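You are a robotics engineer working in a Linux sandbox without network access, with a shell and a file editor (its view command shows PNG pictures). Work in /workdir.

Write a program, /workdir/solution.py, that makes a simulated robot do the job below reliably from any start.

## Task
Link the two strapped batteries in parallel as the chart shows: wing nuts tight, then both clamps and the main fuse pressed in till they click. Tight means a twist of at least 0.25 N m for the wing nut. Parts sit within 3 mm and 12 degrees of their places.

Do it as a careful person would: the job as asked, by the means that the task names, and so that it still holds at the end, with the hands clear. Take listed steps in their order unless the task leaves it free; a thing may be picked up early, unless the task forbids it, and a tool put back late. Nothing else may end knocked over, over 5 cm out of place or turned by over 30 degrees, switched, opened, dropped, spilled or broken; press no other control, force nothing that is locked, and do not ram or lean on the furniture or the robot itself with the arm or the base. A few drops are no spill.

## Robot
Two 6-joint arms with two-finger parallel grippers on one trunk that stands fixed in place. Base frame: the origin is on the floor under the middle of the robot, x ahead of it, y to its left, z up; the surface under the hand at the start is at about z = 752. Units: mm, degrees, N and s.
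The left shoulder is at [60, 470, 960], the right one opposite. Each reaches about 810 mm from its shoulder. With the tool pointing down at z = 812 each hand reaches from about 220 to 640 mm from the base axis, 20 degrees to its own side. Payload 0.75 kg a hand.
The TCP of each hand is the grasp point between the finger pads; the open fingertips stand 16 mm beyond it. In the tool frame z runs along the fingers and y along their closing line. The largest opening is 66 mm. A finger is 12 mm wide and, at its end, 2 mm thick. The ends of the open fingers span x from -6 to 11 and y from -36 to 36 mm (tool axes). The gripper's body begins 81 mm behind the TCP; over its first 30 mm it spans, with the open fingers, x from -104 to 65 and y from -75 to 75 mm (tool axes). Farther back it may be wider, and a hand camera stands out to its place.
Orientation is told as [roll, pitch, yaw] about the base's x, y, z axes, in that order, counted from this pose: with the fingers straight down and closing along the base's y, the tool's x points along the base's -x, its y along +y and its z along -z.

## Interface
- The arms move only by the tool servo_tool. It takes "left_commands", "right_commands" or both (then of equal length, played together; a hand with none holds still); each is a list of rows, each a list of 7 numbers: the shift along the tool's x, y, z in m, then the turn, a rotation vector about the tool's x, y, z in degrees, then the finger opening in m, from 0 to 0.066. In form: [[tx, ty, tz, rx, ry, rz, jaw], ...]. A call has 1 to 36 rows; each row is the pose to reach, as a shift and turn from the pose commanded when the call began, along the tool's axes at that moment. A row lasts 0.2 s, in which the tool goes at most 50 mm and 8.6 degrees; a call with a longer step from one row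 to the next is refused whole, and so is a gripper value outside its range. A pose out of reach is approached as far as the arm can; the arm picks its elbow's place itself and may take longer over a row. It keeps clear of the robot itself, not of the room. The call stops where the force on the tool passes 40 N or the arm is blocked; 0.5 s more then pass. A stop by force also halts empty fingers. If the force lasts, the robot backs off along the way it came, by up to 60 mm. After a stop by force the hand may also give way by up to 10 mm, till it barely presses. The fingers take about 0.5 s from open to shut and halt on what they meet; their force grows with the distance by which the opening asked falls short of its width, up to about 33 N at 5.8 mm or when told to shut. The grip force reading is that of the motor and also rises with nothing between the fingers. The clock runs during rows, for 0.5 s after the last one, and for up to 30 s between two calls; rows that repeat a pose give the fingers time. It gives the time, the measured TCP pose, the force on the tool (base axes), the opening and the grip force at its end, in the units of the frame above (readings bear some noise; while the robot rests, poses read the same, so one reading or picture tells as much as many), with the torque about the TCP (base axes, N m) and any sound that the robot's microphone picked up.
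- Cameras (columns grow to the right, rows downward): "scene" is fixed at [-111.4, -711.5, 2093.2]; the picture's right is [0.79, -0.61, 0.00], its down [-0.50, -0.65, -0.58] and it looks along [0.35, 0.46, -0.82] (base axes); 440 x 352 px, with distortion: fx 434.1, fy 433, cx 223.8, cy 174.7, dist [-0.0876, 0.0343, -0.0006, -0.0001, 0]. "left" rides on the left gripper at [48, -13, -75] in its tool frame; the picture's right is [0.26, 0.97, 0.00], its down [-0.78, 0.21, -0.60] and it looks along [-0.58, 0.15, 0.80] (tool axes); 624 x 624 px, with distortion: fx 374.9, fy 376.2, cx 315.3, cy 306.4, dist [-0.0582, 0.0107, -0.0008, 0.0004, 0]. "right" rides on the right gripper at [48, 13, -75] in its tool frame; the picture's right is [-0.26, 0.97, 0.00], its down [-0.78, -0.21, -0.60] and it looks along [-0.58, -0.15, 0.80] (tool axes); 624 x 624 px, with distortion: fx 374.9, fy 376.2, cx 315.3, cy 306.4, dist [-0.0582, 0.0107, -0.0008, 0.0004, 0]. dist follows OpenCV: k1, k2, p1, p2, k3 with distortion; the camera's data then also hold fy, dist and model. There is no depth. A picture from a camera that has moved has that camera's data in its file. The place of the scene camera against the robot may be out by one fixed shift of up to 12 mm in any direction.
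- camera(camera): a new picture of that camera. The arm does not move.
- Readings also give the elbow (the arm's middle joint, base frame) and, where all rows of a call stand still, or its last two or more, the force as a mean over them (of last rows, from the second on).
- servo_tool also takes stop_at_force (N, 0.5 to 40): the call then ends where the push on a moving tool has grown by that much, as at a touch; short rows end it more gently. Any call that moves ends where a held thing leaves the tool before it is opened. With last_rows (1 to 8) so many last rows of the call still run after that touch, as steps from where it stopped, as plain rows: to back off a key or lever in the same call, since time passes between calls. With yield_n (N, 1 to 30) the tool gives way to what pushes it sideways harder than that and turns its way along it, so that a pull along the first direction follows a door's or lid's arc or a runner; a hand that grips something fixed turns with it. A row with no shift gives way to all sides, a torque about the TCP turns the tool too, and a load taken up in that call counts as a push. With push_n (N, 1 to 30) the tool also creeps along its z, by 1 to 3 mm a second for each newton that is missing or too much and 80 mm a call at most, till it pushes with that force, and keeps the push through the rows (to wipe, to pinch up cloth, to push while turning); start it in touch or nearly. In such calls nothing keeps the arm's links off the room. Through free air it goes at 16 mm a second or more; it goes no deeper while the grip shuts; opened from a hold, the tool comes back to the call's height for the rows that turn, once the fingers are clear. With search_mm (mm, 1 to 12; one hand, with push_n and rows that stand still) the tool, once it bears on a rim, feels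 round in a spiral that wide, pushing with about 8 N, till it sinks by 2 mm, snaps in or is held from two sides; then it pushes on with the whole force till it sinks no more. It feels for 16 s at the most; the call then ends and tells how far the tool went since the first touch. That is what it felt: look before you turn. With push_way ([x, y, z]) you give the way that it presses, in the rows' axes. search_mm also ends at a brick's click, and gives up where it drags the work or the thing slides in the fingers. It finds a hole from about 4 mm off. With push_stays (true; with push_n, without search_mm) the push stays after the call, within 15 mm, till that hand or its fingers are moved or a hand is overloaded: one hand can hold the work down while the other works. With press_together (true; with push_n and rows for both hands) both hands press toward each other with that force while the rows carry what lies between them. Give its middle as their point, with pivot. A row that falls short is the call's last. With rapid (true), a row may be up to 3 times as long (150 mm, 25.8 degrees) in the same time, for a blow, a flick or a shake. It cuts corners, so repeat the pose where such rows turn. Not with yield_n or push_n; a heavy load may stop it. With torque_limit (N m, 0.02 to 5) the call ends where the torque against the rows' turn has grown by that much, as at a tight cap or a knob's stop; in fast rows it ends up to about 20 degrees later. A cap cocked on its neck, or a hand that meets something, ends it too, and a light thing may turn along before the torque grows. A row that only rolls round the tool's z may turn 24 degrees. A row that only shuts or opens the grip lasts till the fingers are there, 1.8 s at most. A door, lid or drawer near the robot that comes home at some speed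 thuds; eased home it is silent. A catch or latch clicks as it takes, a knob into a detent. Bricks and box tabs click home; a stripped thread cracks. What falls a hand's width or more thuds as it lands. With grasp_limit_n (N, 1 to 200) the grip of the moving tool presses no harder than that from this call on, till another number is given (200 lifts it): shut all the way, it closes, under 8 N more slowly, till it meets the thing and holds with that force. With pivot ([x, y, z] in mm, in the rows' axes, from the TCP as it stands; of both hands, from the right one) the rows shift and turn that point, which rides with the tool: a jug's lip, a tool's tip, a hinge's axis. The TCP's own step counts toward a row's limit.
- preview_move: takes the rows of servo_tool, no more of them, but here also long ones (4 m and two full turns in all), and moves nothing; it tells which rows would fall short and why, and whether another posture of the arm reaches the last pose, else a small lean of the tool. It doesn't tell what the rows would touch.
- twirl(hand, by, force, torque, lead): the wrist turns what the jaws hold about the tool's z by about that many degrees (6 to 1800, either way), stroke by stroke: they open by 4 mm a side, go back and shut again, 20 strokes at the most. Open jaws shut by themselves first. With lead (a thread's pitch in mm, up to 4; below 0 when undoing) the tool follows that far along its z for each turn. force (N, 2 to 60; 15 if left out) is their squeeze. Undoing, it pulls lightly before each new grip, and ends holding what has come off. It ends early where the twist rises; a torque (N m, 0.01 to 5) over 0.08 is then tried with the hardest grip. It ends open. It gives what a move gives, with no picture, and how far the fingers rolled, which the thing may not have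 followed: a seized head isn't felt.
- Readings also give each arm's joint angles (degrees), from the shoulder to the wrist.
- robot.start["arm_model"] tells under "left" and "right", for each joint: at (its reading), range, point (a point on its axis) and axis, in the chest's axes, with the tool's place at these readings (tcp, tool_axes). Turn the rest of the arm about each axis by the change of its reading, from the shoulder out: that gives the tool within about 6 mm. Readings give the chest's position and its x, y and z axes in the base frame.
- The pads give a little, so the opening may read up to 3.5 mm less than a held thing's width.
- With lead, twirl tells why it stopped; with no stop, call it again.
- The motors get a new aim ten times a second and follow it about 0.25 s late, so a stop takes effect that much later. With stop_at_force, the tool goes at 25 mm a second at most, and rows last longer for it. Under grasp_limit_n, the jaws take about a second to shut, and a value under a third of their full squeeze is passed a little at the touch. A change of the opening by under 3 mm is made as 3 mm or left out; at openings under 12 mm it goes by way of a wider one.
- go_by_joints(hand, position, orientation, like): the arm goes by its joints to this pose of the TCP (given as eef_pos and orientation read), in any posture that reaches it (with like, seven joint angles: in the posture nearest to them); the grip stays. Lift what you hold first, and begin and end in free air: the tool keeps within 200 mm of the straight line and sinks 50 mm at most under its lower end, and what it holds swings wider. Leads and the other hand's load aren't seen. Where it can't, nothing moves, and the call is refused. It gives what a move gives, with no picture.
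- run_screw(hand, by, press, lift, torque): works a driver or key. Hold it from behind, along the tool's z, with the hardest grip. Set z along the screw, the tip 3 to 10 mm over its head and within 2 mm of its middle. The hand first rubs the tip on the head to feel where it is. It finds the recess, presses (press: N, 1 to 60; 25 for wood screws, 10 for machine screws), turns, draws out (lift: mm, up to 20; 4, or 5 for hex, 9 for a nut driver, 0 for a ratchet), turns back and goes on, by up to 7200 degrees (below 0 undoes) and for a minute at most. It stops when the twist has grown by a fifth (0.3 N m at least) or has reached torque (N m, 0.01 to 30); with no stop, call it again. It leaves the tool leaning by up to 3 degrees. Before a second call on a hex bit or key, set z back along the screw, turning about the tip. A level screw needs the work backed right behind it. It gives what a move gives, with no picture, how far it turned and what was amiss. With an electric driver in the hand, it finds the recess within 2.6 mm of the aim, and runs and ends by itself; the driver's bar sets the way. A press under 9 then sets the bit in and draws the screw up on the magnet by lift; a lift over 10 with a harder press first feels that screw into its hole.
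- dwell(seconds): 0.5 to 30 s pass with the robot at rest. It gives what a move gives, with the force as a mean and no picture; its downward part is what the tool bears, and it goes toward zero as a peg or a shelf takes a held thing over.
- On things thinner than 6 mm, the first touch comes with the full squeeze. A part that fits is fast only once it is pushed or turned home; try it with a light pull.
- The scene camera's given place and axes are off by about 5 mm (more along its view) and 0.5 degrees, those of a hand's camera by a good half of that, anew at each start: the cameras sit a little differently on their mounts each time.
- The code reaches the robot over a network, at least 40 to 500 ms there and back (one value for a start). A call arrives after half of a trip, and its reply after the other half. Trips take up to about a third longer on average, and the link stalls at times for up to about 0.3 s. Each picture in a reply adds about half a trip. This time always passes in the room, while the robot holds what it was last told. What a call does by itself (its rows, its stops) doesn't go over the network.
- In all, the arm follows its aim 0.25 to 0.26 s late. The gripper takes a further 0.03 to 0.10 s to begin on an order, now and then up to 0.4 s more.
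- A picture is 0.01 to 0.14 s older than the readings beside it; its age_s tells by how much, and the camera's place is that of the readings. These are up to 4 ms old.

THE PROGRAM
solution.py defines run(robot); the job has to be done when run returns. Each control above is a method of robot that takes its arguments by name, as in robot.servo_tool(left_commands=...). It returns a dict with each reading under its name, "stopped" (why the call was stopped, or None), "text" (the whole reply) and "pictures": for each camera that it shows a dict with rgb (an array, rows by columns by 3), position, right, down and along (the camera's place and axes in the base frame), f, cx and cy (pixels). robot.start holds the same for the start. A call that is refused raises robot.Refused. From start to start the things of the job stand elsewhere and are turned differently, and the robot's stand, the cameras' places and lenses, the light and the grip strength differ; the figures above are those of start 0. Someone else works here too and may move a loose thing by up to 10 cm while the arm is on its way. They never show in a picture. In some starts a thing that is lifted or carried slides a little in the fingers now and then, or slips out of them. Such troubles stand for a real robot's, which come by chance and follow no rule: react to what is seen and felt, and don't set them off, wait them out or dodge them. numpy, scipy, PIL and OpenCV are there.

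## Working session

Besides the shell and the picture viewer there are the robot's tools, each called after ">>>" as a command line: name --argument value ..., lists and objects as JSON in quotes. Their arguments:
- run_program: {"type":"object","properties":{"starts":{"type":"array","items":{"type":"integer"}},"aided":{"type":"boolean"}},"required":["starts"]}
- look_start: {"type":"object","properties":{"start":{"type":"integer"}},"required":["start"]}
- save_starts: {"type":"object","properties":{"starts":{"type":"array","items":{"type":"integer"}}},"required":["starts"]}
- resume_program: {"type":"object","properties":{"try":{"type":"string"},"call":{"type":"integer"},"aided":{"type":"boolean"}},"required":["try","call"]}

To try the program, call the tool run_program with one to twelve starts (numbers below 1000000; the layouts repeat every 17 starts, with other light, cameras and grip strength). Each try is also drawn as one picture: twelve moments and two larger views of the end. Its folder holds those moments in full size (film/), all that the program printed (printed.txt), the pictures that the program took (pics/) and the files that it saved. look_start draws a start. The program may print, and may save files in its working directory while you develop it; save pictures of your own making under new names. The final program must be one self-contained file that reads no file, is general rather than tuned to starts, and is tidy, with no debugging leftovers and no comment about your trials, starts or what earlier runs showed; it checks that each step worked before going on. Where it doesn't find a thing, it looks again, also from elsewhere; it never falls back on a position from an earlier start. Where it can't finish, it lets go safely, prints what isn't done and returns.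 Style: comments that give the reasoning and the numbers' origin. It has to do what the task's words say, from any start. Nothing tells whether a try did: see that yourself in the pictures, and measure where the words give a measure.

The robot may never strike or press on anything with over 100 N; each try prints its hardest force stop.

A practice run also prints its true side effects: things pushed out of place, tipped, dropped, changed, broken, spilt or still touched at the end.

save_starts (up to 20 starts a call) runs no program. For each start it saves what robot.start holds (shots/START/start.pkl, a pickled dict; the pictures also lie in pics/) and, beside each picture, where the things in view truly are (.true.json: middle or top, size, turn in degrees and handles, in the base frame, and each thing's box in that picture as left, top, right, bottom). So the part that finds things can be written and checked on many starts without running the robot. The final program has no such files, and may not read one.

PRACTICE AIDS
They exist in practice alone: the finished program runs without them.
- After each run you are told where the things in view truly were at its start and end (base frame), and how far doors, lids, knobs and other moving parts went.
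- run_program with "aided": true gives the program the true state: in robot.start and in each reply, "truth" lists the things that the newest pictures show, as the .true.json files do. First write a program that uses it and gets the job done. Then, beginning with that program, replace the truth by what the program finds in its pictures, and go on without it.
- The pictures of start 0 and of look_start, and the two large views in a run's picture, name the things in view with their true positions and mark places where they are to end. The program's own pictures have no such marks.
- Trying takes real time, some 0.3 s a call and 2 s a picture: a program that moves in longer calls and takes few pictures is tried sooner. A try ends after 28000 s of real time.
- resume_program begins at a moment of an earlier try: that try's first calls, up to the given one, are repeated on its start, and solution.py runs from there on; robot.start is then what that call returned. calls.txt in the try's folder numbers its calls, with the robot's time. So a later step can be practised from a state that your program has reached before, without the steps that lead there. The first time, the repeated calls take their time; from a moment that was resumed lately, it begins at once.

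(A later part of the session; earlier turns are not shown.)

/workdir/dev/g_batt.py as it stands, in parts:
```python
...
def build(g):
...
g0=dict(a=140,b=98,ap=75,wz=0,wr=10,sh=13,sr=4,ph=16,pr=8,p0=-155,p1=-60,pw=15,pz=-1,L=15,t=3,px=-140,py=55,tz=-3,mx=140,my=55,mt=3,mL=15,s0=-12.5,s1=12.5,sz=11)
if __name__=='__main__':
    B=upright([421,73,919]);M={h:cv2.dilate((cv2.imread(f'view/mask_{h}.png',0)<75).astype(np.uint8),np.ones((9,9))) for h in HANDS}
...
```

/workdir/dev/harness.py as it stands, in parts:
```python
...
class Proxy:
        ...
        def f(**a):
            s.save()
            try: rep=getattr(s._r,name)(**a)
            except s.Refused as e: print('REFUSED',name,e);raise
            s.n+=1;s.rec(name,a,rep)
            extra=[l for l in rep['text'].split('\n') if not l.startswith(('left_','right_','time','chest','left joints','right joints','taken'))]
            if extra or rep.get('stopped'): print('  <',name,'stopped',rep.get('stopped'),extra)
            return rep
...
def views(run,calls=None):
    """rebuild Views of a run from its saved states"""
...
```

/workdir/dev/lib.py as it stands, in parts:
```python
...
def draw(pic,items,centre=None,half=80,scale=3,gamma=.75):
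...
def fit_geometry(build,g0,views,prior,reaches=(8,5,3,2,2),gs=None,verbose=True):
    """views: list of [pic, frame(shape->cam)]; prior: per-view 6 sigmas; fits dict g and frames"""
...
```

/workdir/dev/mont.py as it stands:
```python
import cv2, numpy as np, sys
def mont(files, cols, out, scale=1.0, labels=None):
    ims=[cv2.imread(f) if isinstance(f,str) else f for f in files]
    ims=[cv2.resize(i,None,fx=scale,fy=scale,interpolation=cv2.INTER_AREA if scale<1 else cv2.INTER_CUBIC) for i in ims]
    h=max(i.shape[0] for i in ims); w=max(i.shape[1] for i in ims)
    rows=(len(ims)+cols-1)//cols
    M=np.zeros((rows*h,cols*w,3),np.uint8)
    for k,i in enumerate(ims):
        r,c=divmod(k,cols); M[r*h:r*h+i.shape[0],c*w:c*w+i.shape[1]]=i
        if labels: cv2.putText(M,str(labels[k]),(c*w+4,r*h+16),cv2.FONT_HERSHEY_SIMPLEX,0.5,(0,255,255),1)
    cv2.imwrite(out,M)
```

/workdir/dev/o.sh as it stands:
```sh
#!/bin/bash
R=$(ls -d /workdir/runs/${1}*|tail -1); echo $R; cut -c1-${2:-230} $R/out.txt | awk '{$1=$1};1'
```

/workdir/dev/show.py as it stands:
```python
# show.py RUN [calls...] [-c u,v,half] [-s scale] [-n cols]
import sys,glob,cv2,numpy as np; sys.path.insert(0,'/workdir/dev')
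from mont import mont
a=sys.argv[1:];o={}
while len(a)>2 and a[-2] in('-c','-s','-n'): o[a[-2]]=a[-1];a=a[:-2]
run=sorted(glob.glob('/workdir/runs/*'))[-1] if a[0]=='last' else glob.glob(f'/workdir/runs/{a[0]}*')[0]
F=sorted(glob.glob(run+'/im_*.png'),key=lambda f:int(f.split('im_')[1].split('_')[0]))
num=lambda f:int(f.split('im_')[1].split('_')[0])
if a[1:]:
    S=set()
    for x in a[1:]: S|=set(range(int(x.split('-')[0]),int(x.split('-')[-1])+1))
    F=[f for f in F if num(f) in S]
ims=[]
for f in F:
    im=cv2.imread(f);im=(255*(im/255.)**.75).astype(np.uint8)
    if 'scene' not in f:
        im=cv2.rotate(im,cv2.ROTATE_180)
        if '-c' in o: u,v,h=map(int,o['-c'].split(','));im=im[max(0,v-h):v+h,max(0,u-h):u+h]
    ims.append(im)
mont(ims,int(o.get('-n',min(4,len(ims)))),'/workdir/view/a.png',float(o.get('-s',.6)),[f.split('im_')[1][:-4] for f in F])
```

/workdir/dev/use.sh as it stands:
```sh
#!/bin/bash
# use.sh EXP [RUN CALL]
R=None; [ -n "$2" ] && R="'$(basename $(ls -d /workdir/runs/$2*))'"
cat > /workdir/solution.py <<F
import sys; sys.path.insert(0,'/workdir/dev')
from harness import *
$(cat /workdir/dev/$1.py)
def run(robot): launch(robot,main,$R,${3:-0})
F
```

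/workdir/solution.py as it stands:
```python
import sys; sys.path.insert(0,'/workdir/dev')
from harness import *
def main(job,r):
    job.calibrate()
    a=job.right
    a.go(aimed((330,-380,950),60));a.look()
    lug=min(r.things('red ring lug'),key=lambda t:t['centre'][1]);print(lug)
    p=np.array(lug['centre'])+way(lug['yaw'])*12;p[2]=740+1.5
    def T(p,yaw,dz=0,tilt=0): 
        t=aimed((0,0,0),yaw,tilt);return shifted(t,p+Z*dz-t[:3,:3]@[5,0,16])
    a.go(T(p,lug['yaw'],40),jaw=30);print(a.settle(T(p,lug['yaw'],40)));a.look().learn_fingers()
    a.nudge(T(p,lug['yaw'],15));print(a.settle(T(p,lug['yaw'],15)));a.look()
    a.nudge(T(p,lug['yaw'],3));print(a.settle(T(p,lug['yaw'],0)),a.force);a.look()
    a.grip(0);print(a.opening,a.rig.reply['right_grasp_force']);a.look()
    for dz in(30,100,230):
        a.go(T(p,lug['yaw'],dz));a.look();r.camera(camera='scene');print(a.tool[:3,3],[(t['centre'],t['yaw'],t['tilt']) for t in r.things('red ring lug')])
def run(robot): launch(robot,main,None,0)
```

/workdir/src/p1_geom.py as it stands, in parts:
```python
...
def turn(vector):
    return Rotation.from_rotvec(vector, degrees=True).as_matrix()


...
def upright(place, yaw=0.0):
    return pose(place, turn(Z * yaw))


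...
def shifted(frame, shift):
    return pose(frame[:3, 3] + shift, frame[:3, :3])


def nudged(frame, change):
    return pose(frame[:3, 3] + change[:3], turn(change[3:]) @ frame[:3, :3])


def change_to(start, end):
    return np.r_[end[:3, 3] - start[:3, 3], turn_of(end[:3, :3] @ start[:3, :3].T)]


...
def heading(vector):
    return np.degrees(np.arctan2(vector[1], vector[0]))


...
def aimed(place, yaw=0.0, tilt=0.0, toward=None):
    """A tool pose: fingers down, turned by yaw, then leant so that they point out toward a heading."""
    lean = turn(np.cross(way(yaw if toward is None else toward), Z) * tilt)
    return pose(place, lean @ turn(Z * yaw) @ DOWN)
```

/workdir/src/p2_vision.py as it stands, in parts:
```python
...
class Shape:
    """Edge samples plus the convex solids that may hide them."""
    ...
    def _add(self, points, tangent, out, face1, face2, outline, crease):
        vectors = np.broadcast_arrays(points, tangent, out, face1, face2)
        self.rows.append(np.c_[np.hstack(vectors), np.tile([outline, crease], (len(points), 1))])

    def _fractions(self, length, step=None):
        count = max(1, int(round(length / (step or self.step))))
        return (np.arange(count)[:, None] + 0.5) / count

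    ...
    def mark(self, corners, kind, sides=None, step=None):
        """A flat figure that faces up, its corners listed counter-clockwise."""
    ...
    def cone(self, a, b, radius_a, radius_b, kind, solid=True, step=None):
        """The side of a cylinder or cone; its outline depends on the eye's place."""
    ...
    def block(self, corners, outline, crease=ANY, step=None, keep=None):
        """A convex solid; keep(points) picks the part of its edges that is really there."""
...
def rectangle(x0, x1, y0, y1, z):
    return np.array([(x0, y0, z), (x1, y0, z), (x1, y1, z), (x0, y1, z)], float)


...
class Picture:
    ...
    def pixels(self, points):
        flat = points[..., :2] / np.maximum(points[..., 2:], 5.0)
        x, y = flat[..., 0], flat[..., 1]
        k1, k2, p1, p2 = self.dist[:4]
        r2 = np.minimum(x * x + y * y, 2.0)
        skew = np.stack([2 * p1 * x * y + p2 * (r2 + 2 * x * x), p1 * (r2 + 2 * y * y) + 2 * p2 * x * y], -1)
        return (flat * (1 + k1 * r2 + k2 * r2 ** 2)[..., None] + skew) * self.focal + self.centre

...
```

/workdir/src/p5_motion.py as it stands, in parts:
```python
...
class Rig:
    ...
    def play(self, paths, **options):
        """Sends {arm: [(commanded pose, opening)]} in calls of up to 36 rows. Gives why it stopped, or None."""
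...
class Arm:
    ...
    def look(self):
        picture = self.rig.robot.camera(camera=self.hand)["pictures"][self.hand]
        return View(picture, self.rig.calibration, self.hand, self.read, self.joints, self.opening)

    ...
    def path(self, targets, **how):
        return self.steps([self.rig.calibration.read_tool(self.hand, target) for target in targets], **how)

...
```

View /workdir/view/a.png

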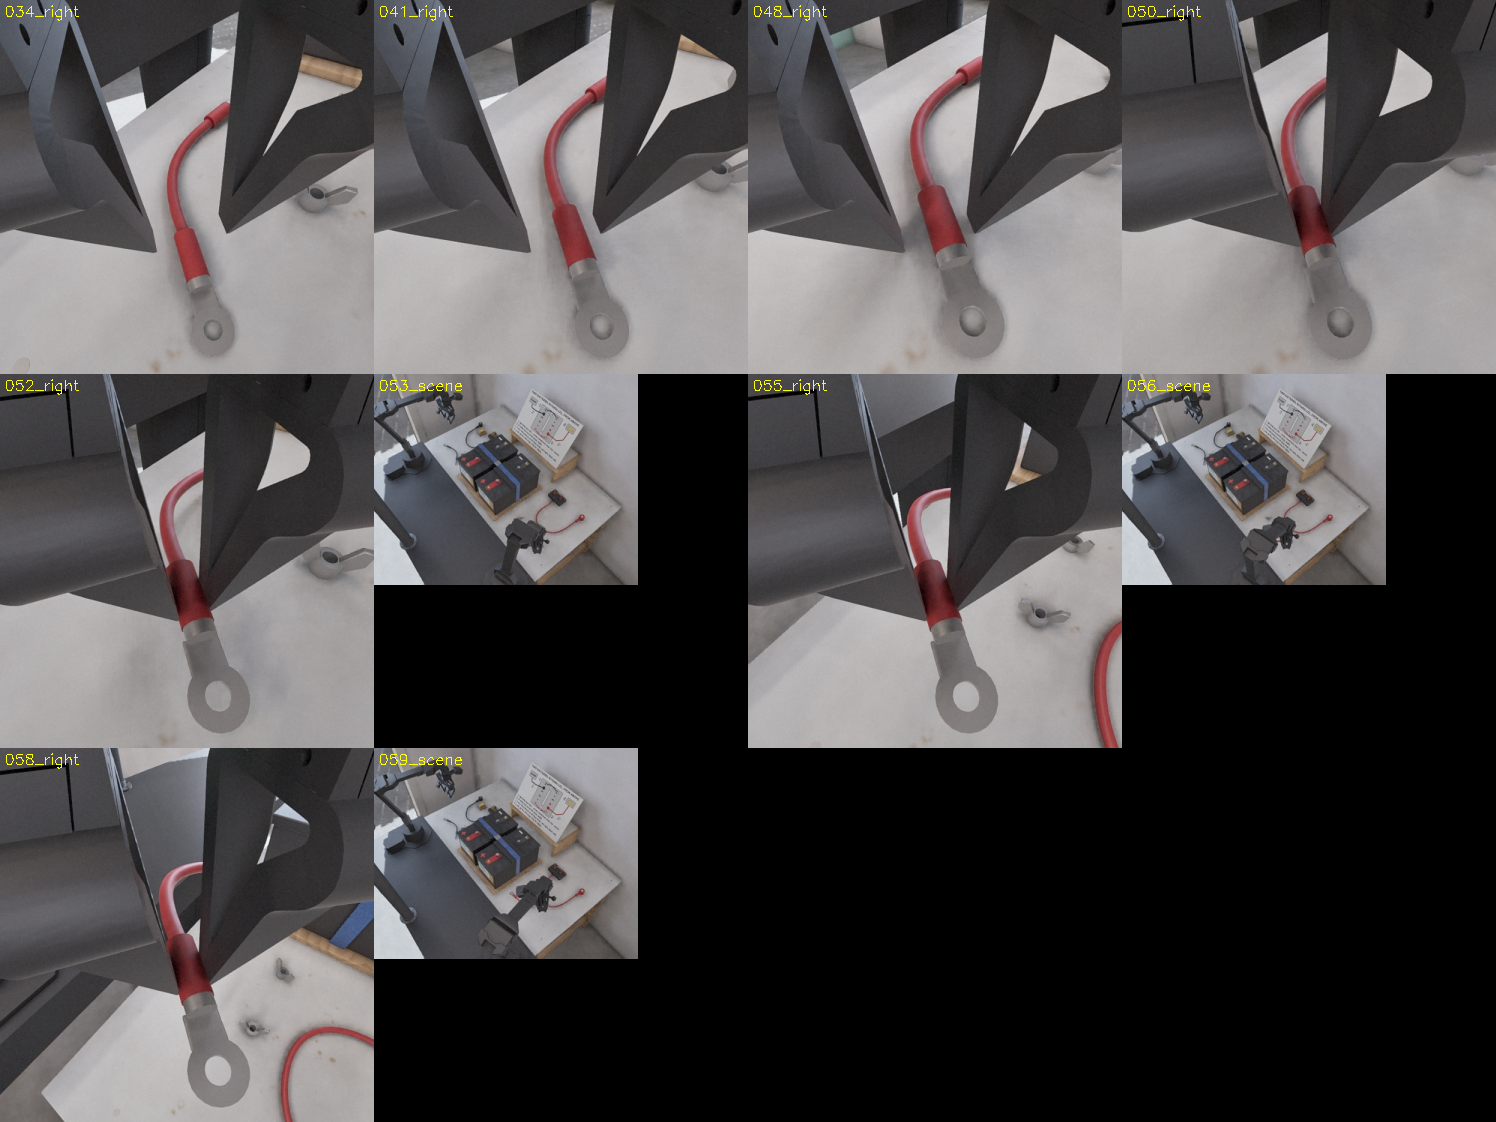

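```bash
cd /workdir
cat > dev/e2.py <<'E'
def main(job,r):
    L,R=job.left,job.right
    def T(p,yaw,dz,tilt=0,toward=None,back=0):
        t=aimed((0,0,0),yaw,tilt,toward);return shifted(t,np.array(p,float)-t[:3,:3]@[5+back,0,16+dz])
    def both(l,rr):
        job.rig.play({L:L.path([l],jaw=66),R:R.path([rr],jaw=66)});L.look();R.look()
    for pl,pr in(((363,401,763),(363,-319,763)),((315,541,753),(331,-409,753))):
        for yaw,dz,tilt,back in((0,30,0,0),(50,25,0,10),(-50,30,10,-5),(90,25,15,10),(-100,35,0,20)):
            both(T(pl,-yaw,dz,tilt,back=back),T(pr,yaw,dz,tilt,back=back))
    for pl,pr in(((583,501,771),(630,-429,765)),((615,566,765),(600,-245,785))):
        for yaw,dz,tilt,back in((0,35,10,0),(50,35,15,10),(-40,40,15,0),(85,35,15,10),(10,45,30,10)):
            both(T(pl,-yaw,dz,tilt,0,back),T(pr,yaw,dz,tilt,15,back))
E
dev/use.sh e2 007 25
```

```text
(no output)
```

>>> resume_program --try "runs/007_start0" --call 25 --aided true

```text
start 0: the program ran to its end; ended at 96 s after 60 calls; force stops 0; side effects: none; picture: runs/008_start0/film.png
truly, at the start (base frame, mm): red ring lug middle [266.0, -259.0, 746.0], turned -95.0 degrees; red ring lug middle [331.0, -409.0, 746.0], turned 141.0 degrees; black ring lug middle [315.0, 541.0, 746.0], turned -69.0 degrees; black ring lug middle [296.0, 379.0, 746.0], turned 55.0 degrees; wing nut middle [365.0, -215.0, 751.0], turned -33.0 degrees; wing nut middle [363.0, -319.0, 751.0], turned 14.0 degrees; red push-on clamp middle [630.0, -429.0, 752.0], turned 174.0 degrees; wing nut middle [411.0, 356.0, 751.0], turned -22.0 degrees; wing nut middle [363.0, 401.0, 751.0], turned 5.0 degrees; black push-on clamp middle [607.0, 566.0, 752.0], turned 5.0 degrees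; main fuse middle [583.0, 501.0, 759.0], turned -3.0 degrees; red link middle [275.0, -344.0, 745.0]
truly, at the end (base frame, mm): red ring lug middle [266.0, -259.0, 746.0], turned -95.0 degrees; red ring lug middle [331.0, -409.0, 746.0], turned 141.0 degrees; black ring lug middle [315.0, 541.0, 746.0], turned -69.0 degrees; black ring lug middle [296.0, 379.0, 746.0], turned 55.0 degrees; wing nut middle [363.0, -319.0, 751.0], turned 14.0 degrees; red push-on clamp middle [630.0, -429.0, 752.0], turned 174.0 degrees; wing nut middle [363.0, 401.0, 751.0], turned 5.0 degrees; black push-on clamp middle [607.0, 566.0, 752.0], turned 5.0 degrees; main fuse middle [583.0, 501.0, 759.0], turned -3.0 degrees; fuse rest middle [583.0, 499.0, 746.0], turned -3.0 degrees; black feed middle [497.0, 467.0, 745.0]; red feed middle [491.0, -332.0, 745.0]; black link middle [331.0, 457.0, 745.0]; red link middle [275.0, -344.0, 745.0]; battery chart middle [789.0, 70.0, 1003.0], turned -90.0 degrees
```

```bash
cd /workdir; dev/o.sh; head -3 $(ls -d runs/*|tail -1)/calls.txt; python3 dev/show.py last 57-99 -c 312,400,150 -s 1 -n 5
```

```text
/workdir/runs/008_start0
[38 t47] < servo_tool stopped None ['left hand out of reach, approached as far as the arm can: row 11 (row 11: joint 6 at its end (1 is at the shoulder); short by 2.0 mm and 6.0 degrees)']
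[41 t50] < servo_tool stopped None ['left hand out of reach, approached as far as the arm can: row 1 (row 1: joint 6 at its end (1 is at the shoulder); short by 8.0 mm and 7.0 degrees)']
[53 t63] < servo_tool stopped None ['left hand out of reach, approached as far as the arm can: row 8 (row 8: joint 6 at its end (1 is at the shoulder); short by 4.0 mm and 9.0 degrees)']
[85 t96] real 129
1 2.6 s servo_tool
2 2.7 s camera
3 2.9 s camera
```

View /workdir/view/a.png

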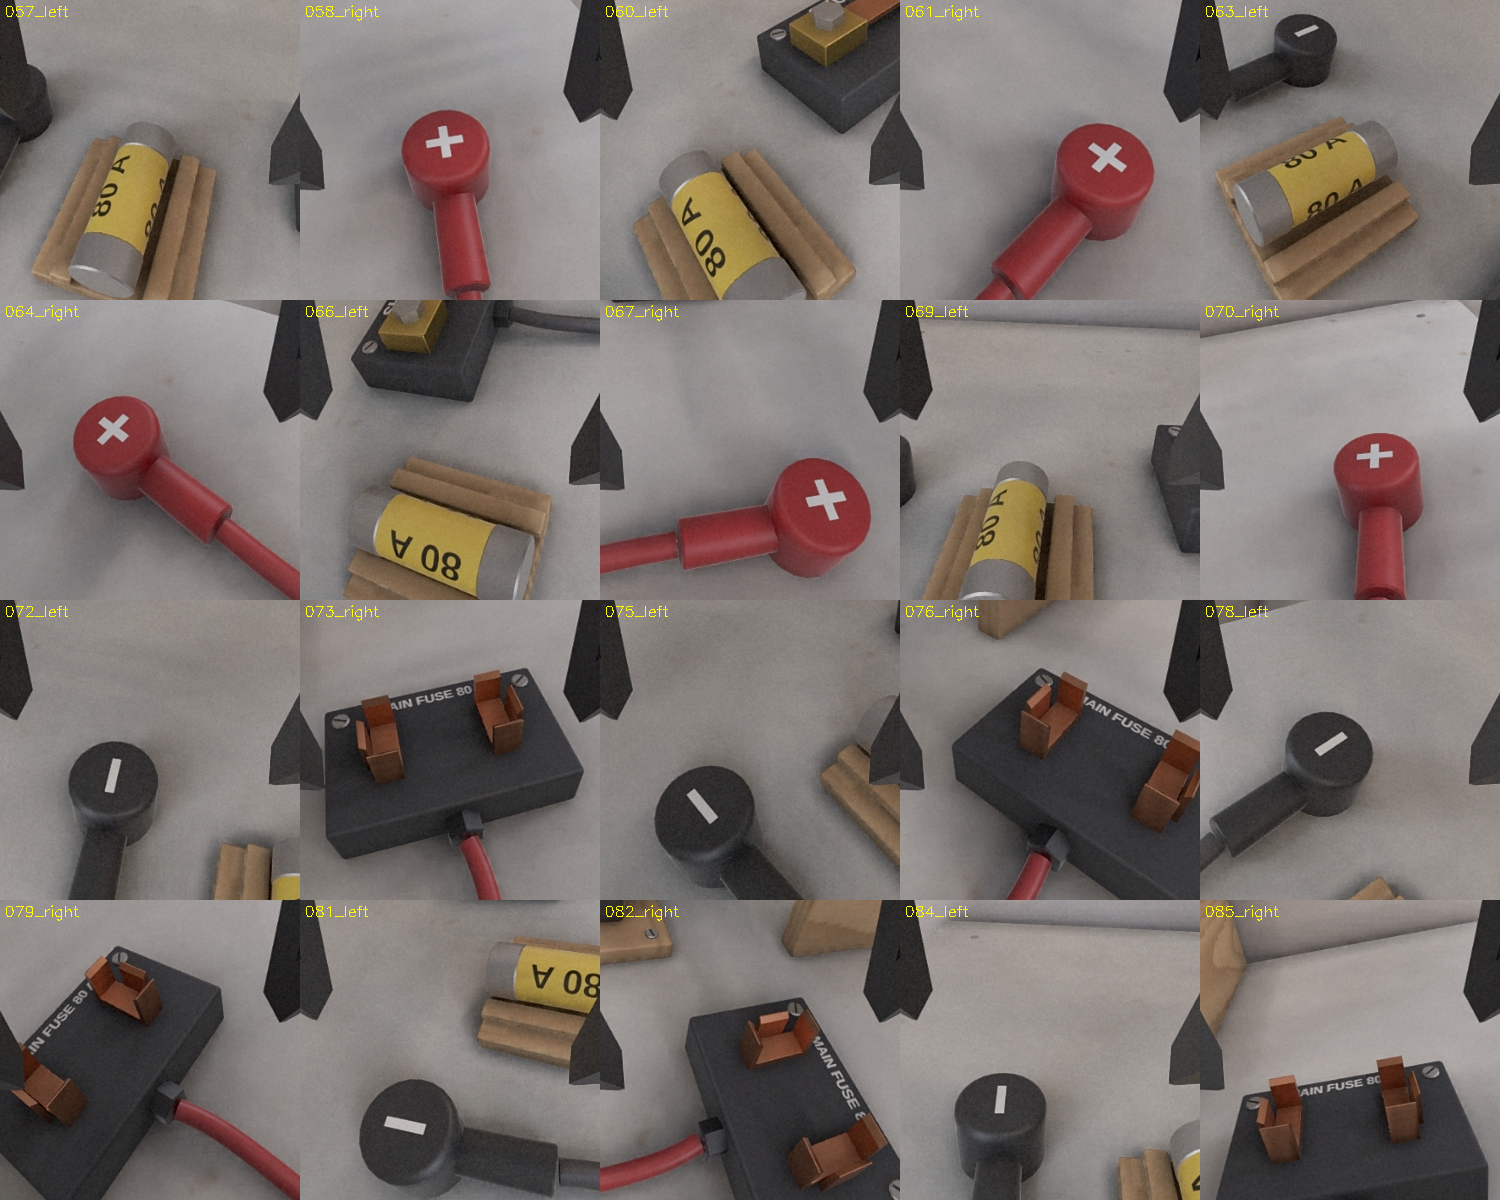

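```bash
cd /workdir; cat > dev/g_parts.py <<'E'
from harness import *
import sys
def fitobj(name,build,g0,groups,gs=None,rounds=((12,8,5),(5,3,3),(3,2,2),(2,2)),half=75,scale=2.6,show=8):
    VV={v.n:v for v in views('008',[n for c,_ in groups for n in c])}
    W=[w for _,w in groups];g=g0
    for k,reaches in enumerate(rounds):
        vs=[[VV[n],inv(VV[n].camera)@W[i]] for i,(c,_) in enumerate(groups) for n in c];gi=[i for i,(c,_) in enumerate(groups) for n in c]
        s=2 if k==0 else .7
        if k==0: fit_geometry(build,g,vs,[s,s,s,.5,.5,.5],reaches,gs={k:1e-3 for k in g},verbose=False)
        g=fit_geometry(build,g,vs,[s,s,s,.3,.3,.3],reaches,gs={**{k:2. for k in g},**(gs or {})},verbose=k==len(rounds)-1)
        for i in range(len(W)):
            d=np.array([change_to(W[i],v[0].camera@v[1]) for v,j in zip(vs,gi) if j==i]);m=d.mean(0);m[3:5]=0;m[5]*=2;W[i]=nudged(W[i],m)
            if k==len(rounds)-1: print(name,W[i][:3,3],round(heading(W[i][:3,0]),1),'sd',d.std(0),'tilt',d.mean(0)[3:5])
    sh=build(g);sel=vs[::max(1,len(vs)//show)][:show]
    mont([draw(v,[(sh,f)],v.pixels(f[:3,3]+f[:3,:3]@getattr(build,'c',[0,0,8])),half,scale) for v,f in sel],4,'view/a.png');return g
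def nut(g):
    s=Shape(1.5);h=g['h']
    s.cone([0,0,0],[0,0,h],g['r0'],g['r1'],ANY).rim(Z*h,Z,g['r1'],ANY,ANY).rim(Z*h,Z,g['rh'],DARK,DARK,wall=-1)
    for e in(1,-1):
        pr=[(g['x0'],h),(g['x1'],g['z1']),(g['x2'],g['z2']),(g['x3'],g['z3']),(g['x4'],g['z4'])]
        s.block([(e*x,y,z) for x,z in pr for y in(-g['t'],g['t'])],ANY,ANY,keep=lambda p:p[:,2]>10.9)
    return s
def lug(g,kind=RED):
    s=Shape(2.);t=g['t'];zc=g['zc']
    s.rim(Z*t,Z,g['R'],ANY,ANY,arc=(42,318)).rim(Z*t,Z,g['rh'],ANY,ANY,wall=-1,step=1.5)
    s.mark(rectangle(9,g['xb'],-g['w'],g['w'],t),ANY,[0,2])
    s.cone([g['xs'],0,zc],[g['xe'],0,zc],g['rs'],g['rs'],kind).rim([g['xs'],0,zc],-X,g['rs'],kind,kind,step=1.5).rim([g['xe'],0,zc],X,g['rs'],kind,HIDDEN,step=1.5)
    s.cone([g['xb'],0,zc],[g['xs'],0,zc],g['rb'],g['rb'],ANY)
    return s
lug.c=[20,0,3]
def clamp(g,kind=RED,plus=True):
    s=Shape(2.5);h=g['h']
    s.cone(Z*0,Z*g['hs'],g['r'],g['r'],kind).rim(Z*g['hs'],Z,g['r'],kind,HIDDEN).rim(Z*0,-Z,g['r'],kind,HIDDEN)
    s.cone([12,0,g['zc']],[g['xe'],0,g['zc']],g['rs'],g['rs'],HIDDEN).cone([18,0,g['zc']],[g['xe'],0,g['zc']],g['rs'],g['rs'],kind)
    L,t=g['L'],g['t']
    if plus:
        q=np.array([(L,-t),(L,t),(t,t)]);q=np.concatenate([q@turn(Z*-90*k)[:2,:2] for k in range(4)]);s.mark(np.c_[q,np.full(12,h)],LIGHT,step=1.5)
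    else: s.mark(rectangle(-L,L,-t,t,h),LIGHT,step=1.5)
    return s
def fuse(g):
    s=Shape(2.5);r=g['r'];a=g['a'];L=g['L']
    s.cone(-X*a,X*a,r,r,YELLOW)
    for e in(1,-1):
        s.cone(e*X*a,e*X*L,g['rc'],g['rc'],ANY).rim(e*X*L,e*X,g['rc'],ANY,ANY)
        s.band(e*X*a,e*X,r+.1,YELLOW)
    return s
def band(self,c,axis,r,kind):
    an=2*np.pi*self._fractions(2*np.pi*r);rad=np.cos(an)*Z+np.sin(an)*np.cross(axis,Z);self._add(c+r*rad,np.cross(axis,rad),axis,rad,-rad,kind,HIDDEN)
Shape.band=band
def holder(g):
    s=Shape(3.);s.block(box((g['x0'],g['x1']),(-g['w'],g['w']),(-g['d'],0)),DARK,HIDDEN,step=5)
    for e in(1,-1):
        s.rim([g['sx'],e*g['sy'],g['sz']],Z,g['sr'],LIGHT,wall=0,step=1.5)
        for f in(1,-1):
            ys=(e*g['y0'],e*g['y1'])
            s.block(box((f*g['c0'],f*(g['c0']+1.2)),ys,(0,g['z1'])),RED,HIDDEN,step=2,keep=lambda p:p[:,2]<g['z1']-.1)
            s.block([(f*(x+d),y,z) for x,z in((g['c0'],g['z1']),(g['c1'],g['z2'])) for d in(0,1.2) for y in ys],RED,HIDDEN,step=2,keep=lambda p:p[:,2]>g['z1']+.1)
        s.block(box((-g['ew'],g['ew']),(e*g['ey'],e*(g['ey']+1.2)),(0,g['ez'])),RED,HIDDEN,step=2)
    return s
if __name__=='__main__':
    w=sys.argv[1];zt=743
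    if w=='nut': fitobj(w,nut,dict(h=11,r0=8.5,r1=7.8,rh=4,t=1.6,x0=4.5,x1=14,z1=23,x2=18,z2=22,x3=19,z3=16,x4=8,z4=3),[([27,30,33,36,39],upright([363,401,zt],5)),([28,31,34,37,40],upright([363,-319,zt],14))],half=70,scale=2.8)
    if w=='lug': fitobj(w,lug,dict(t=2,zc=6.5,R=10.5,rh=4.2,w=7,xb=19,xs=24,xe=51,rs=6.5,rb=6),[([43,46,49,52,55],upright([331,-409,zt]-20.5*way(141),141))],half=120,scale=1.6,show=4)
    if w=='clamp':
        fitobj(w,clamp,dict(h=24,hs=23,r=15,zc=12,xe=44,rs=7,L=6.5,t=1.6),[([58,61,64,67,70],upright([630,-429,zt]-14*way(174),174))],half=110,scale=1.6,show=4)
        fitobj(w,lambda g:clamp(g,DARK,False),dict(h=24,hs=23,r=15,zc=12,xe=44,rs=7,L=6.5,t=1.6),[([72,75,78,81,84],upright([607,566,zt]-14*way(185),185))],half=110,scale=1.6,show=4)
    if w=='fuse': fitobj(w,fuse,dict(r=11,rc=11,a=16,L=29),[([57,60,63,66,69],upright([583,501,762],-3))],half=120,scale=1.6,show=4)
E
python3 dev/g_parts.py clamp; python3 dev/g_parts.py fuse; python3 dev/g_parts.py lug; cp view/a.png view/b.png; python3 dev/g_parts.py nut; python3 -c "
import cv2,numpy as np
a=cv2.imread('view/a.png');b=cv2.imread('view/b.png');cv2.imwrite('view/a.png',np.vstack([a[:,:b.shape[1]],b]))"
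```

```text
med|r| 0.09 h=23.84(0.16) hs=21.54(0.17) r=15.45(0.05) zc=8.10(0.47) xe=44.00(2.00) rs=7.15(0.04) L=6.42(0.05) t=1.53(0.03)
clamp [ 642.93 -427.94  742.56] 173.8 sd [0.31 0.48 0.09 0.05 0.09 0.13] tilt [ 0.03 -0.02]
med|r| 0.51 h=25.35(0.27) hs=22.87(0.28) r=15.43(0.07) zc=9.94(0.44) xe=44.00(2.00) rs=7.02(0.05) L=5.01(0.17) t=1.55(0.07)
clamp [618.68 569.21 737.45] -174.5 sd [0.34 0.31 0.12 0.03 0.02 0.11] tilt [-0.01  0.  ]
med|r| 0.25 r=10.80(0.03) rc=11.40(0.04) a=17.25(0.08) L=28.56(0.08)
fuse [583.57 505.02 752.44] -2.6 sd [0.27 0.24 0.59 0.01 0.17 0.11] tilt [-0.   -0.01]
med|r| 0.11 t=1.27(0.58) zc=5.10(0.58) R=10.61(0.06) rh=4.65(0.04) w=6.77(0.06) xb=19.00(2.00) xs=24.27(0.14) xe=52.33(0.25) rs=6.45(0.04) rb=6.02(0.06)
lug [ 349.79 -421.01  739.94] 141.3 sd [0.33 0.19 0.23 0.05 0.1  0.18] tilt [0.04 0.01]
med|r| 0.6 h=9.98(0.49) r0=7.89(0.11) r1=8.32(0.04) rh=4.34(0.04) t=1.73(0.02) x0=5.23(0.12) x1=11.77(0.08) z1=21.82(0.47) x2=18.58(0.09) z2=21.57(0.47) x3=18.53(0.11) z3=15.63(1.43) x4=18.22(0.53) z4=1.30(2.00)
nut [361.93 401.09 734.62] 5.7 sd [0.39 0.37 0.36 0.05 0.04 0.16] tilt [-0.02  0.06]
nut [ 364.51 -319.09  743.15] 14.4 sd [0.36 0.37 0.2  0.11 0.09 0.14] tilt [ 0.03 -0.03]
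```

View /workdir/view/a.png

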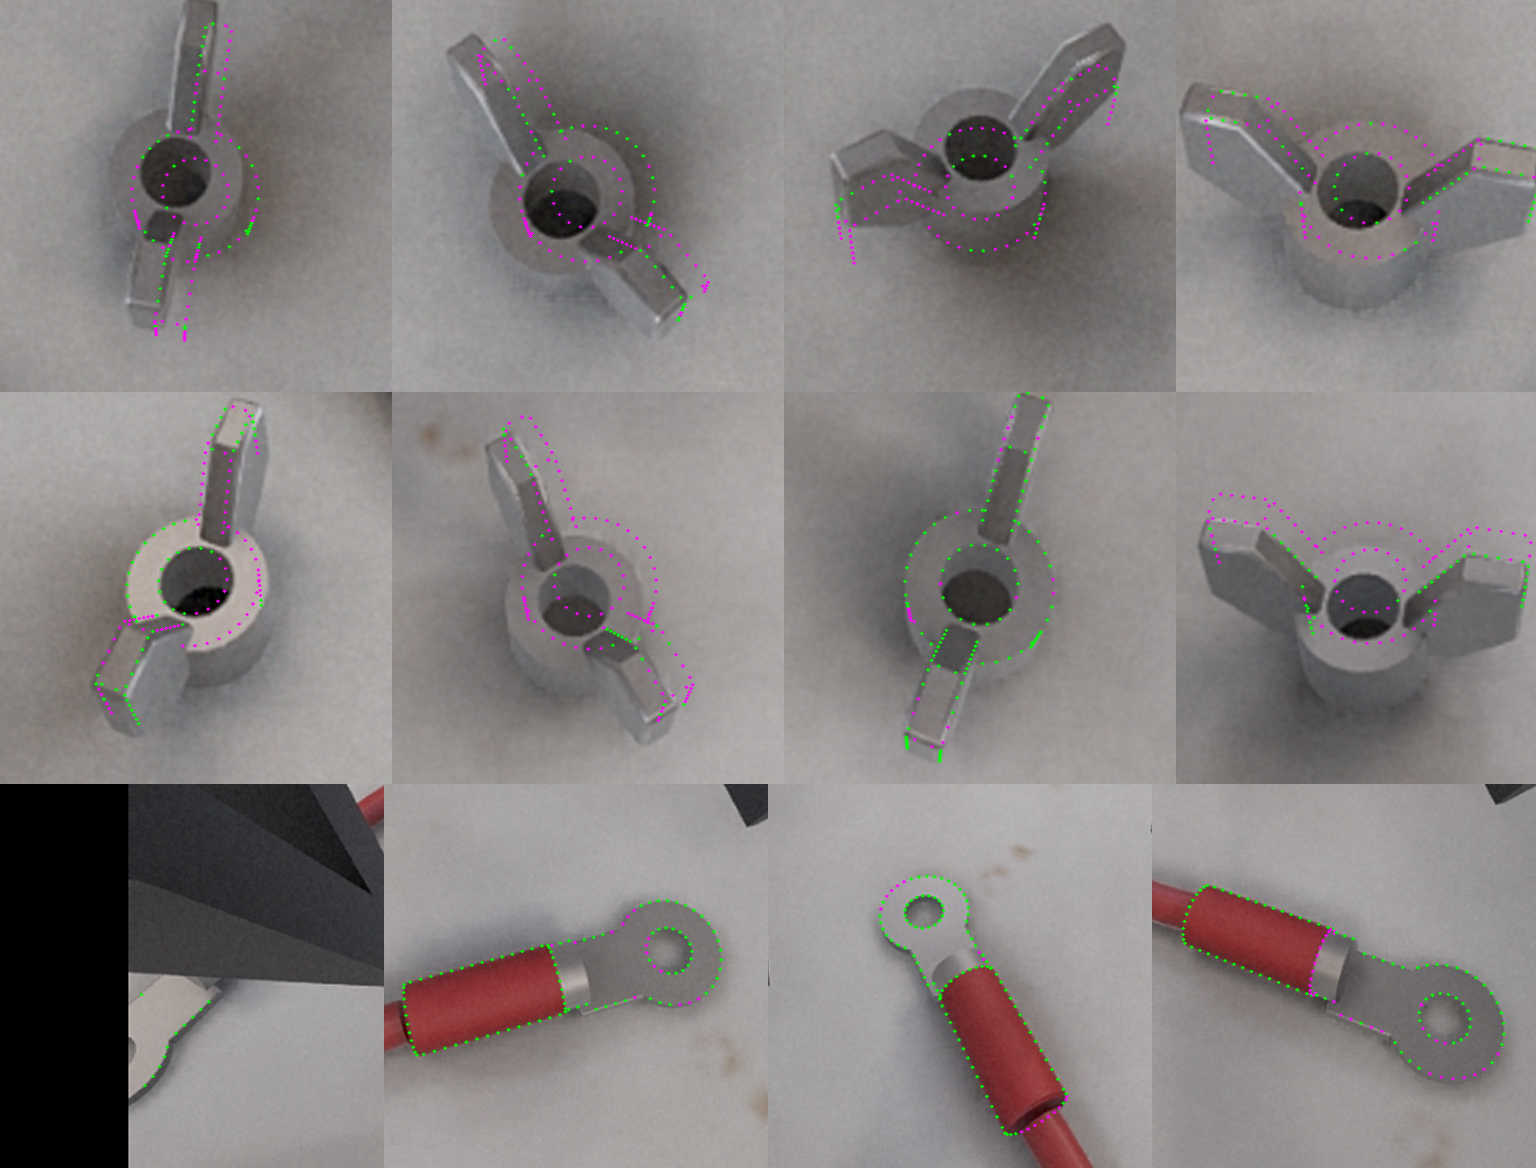

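```bash
cd /workdir; ls; ls src dev runs; wc -l src/*.py dev/*.py
```

```text
dev
pics
runs
shots
solution.py
src
start0
view
dev:
__pycache__
ba.py
base0.py
cam0.py
e1.py
e2.py
fit1.py
g_batt.pkl
g_batt.py
g_fing.py
g_parts.py
harness.py
kin0.py
lib.py
mont.py
o.sh
ortho.py
sfm.py
show.py
t_first.py
use.sh

runs:
002_start1
003_start0
004_start0
005_start0
006_start0
007_start0
008_start0

src:
p1_geom.py
p2_vision.py
p3_models.py
p4_calib.py
p5_motion.py
p6_job.py
  147 src/p1_geom.py
  285 src/p2_vision.py
   52 src/p3_models.py
  154 src/p4_calib.py
  131 src/p5_motion.py
   47 src/p6_job.py
   23 dev/ba.py
   42 dev/base0.py
   13 dev/cam0.py
   14 dev/e1.py
   12 dev/e2.py
   27 dev/fit1.py
   35 dev/g_batt.py
   28 dev/g_fing.py
   67 dev/g_parts.py
   60 dev/harness.py
   22 dev/kin0.py
   64 dev/lib.py
   11 dev/mont.py
   22 dev/ortho.py
   53 dev/sfm.py
   20 dev/show.py
   14 dev/t_first.py
 1343 total
```

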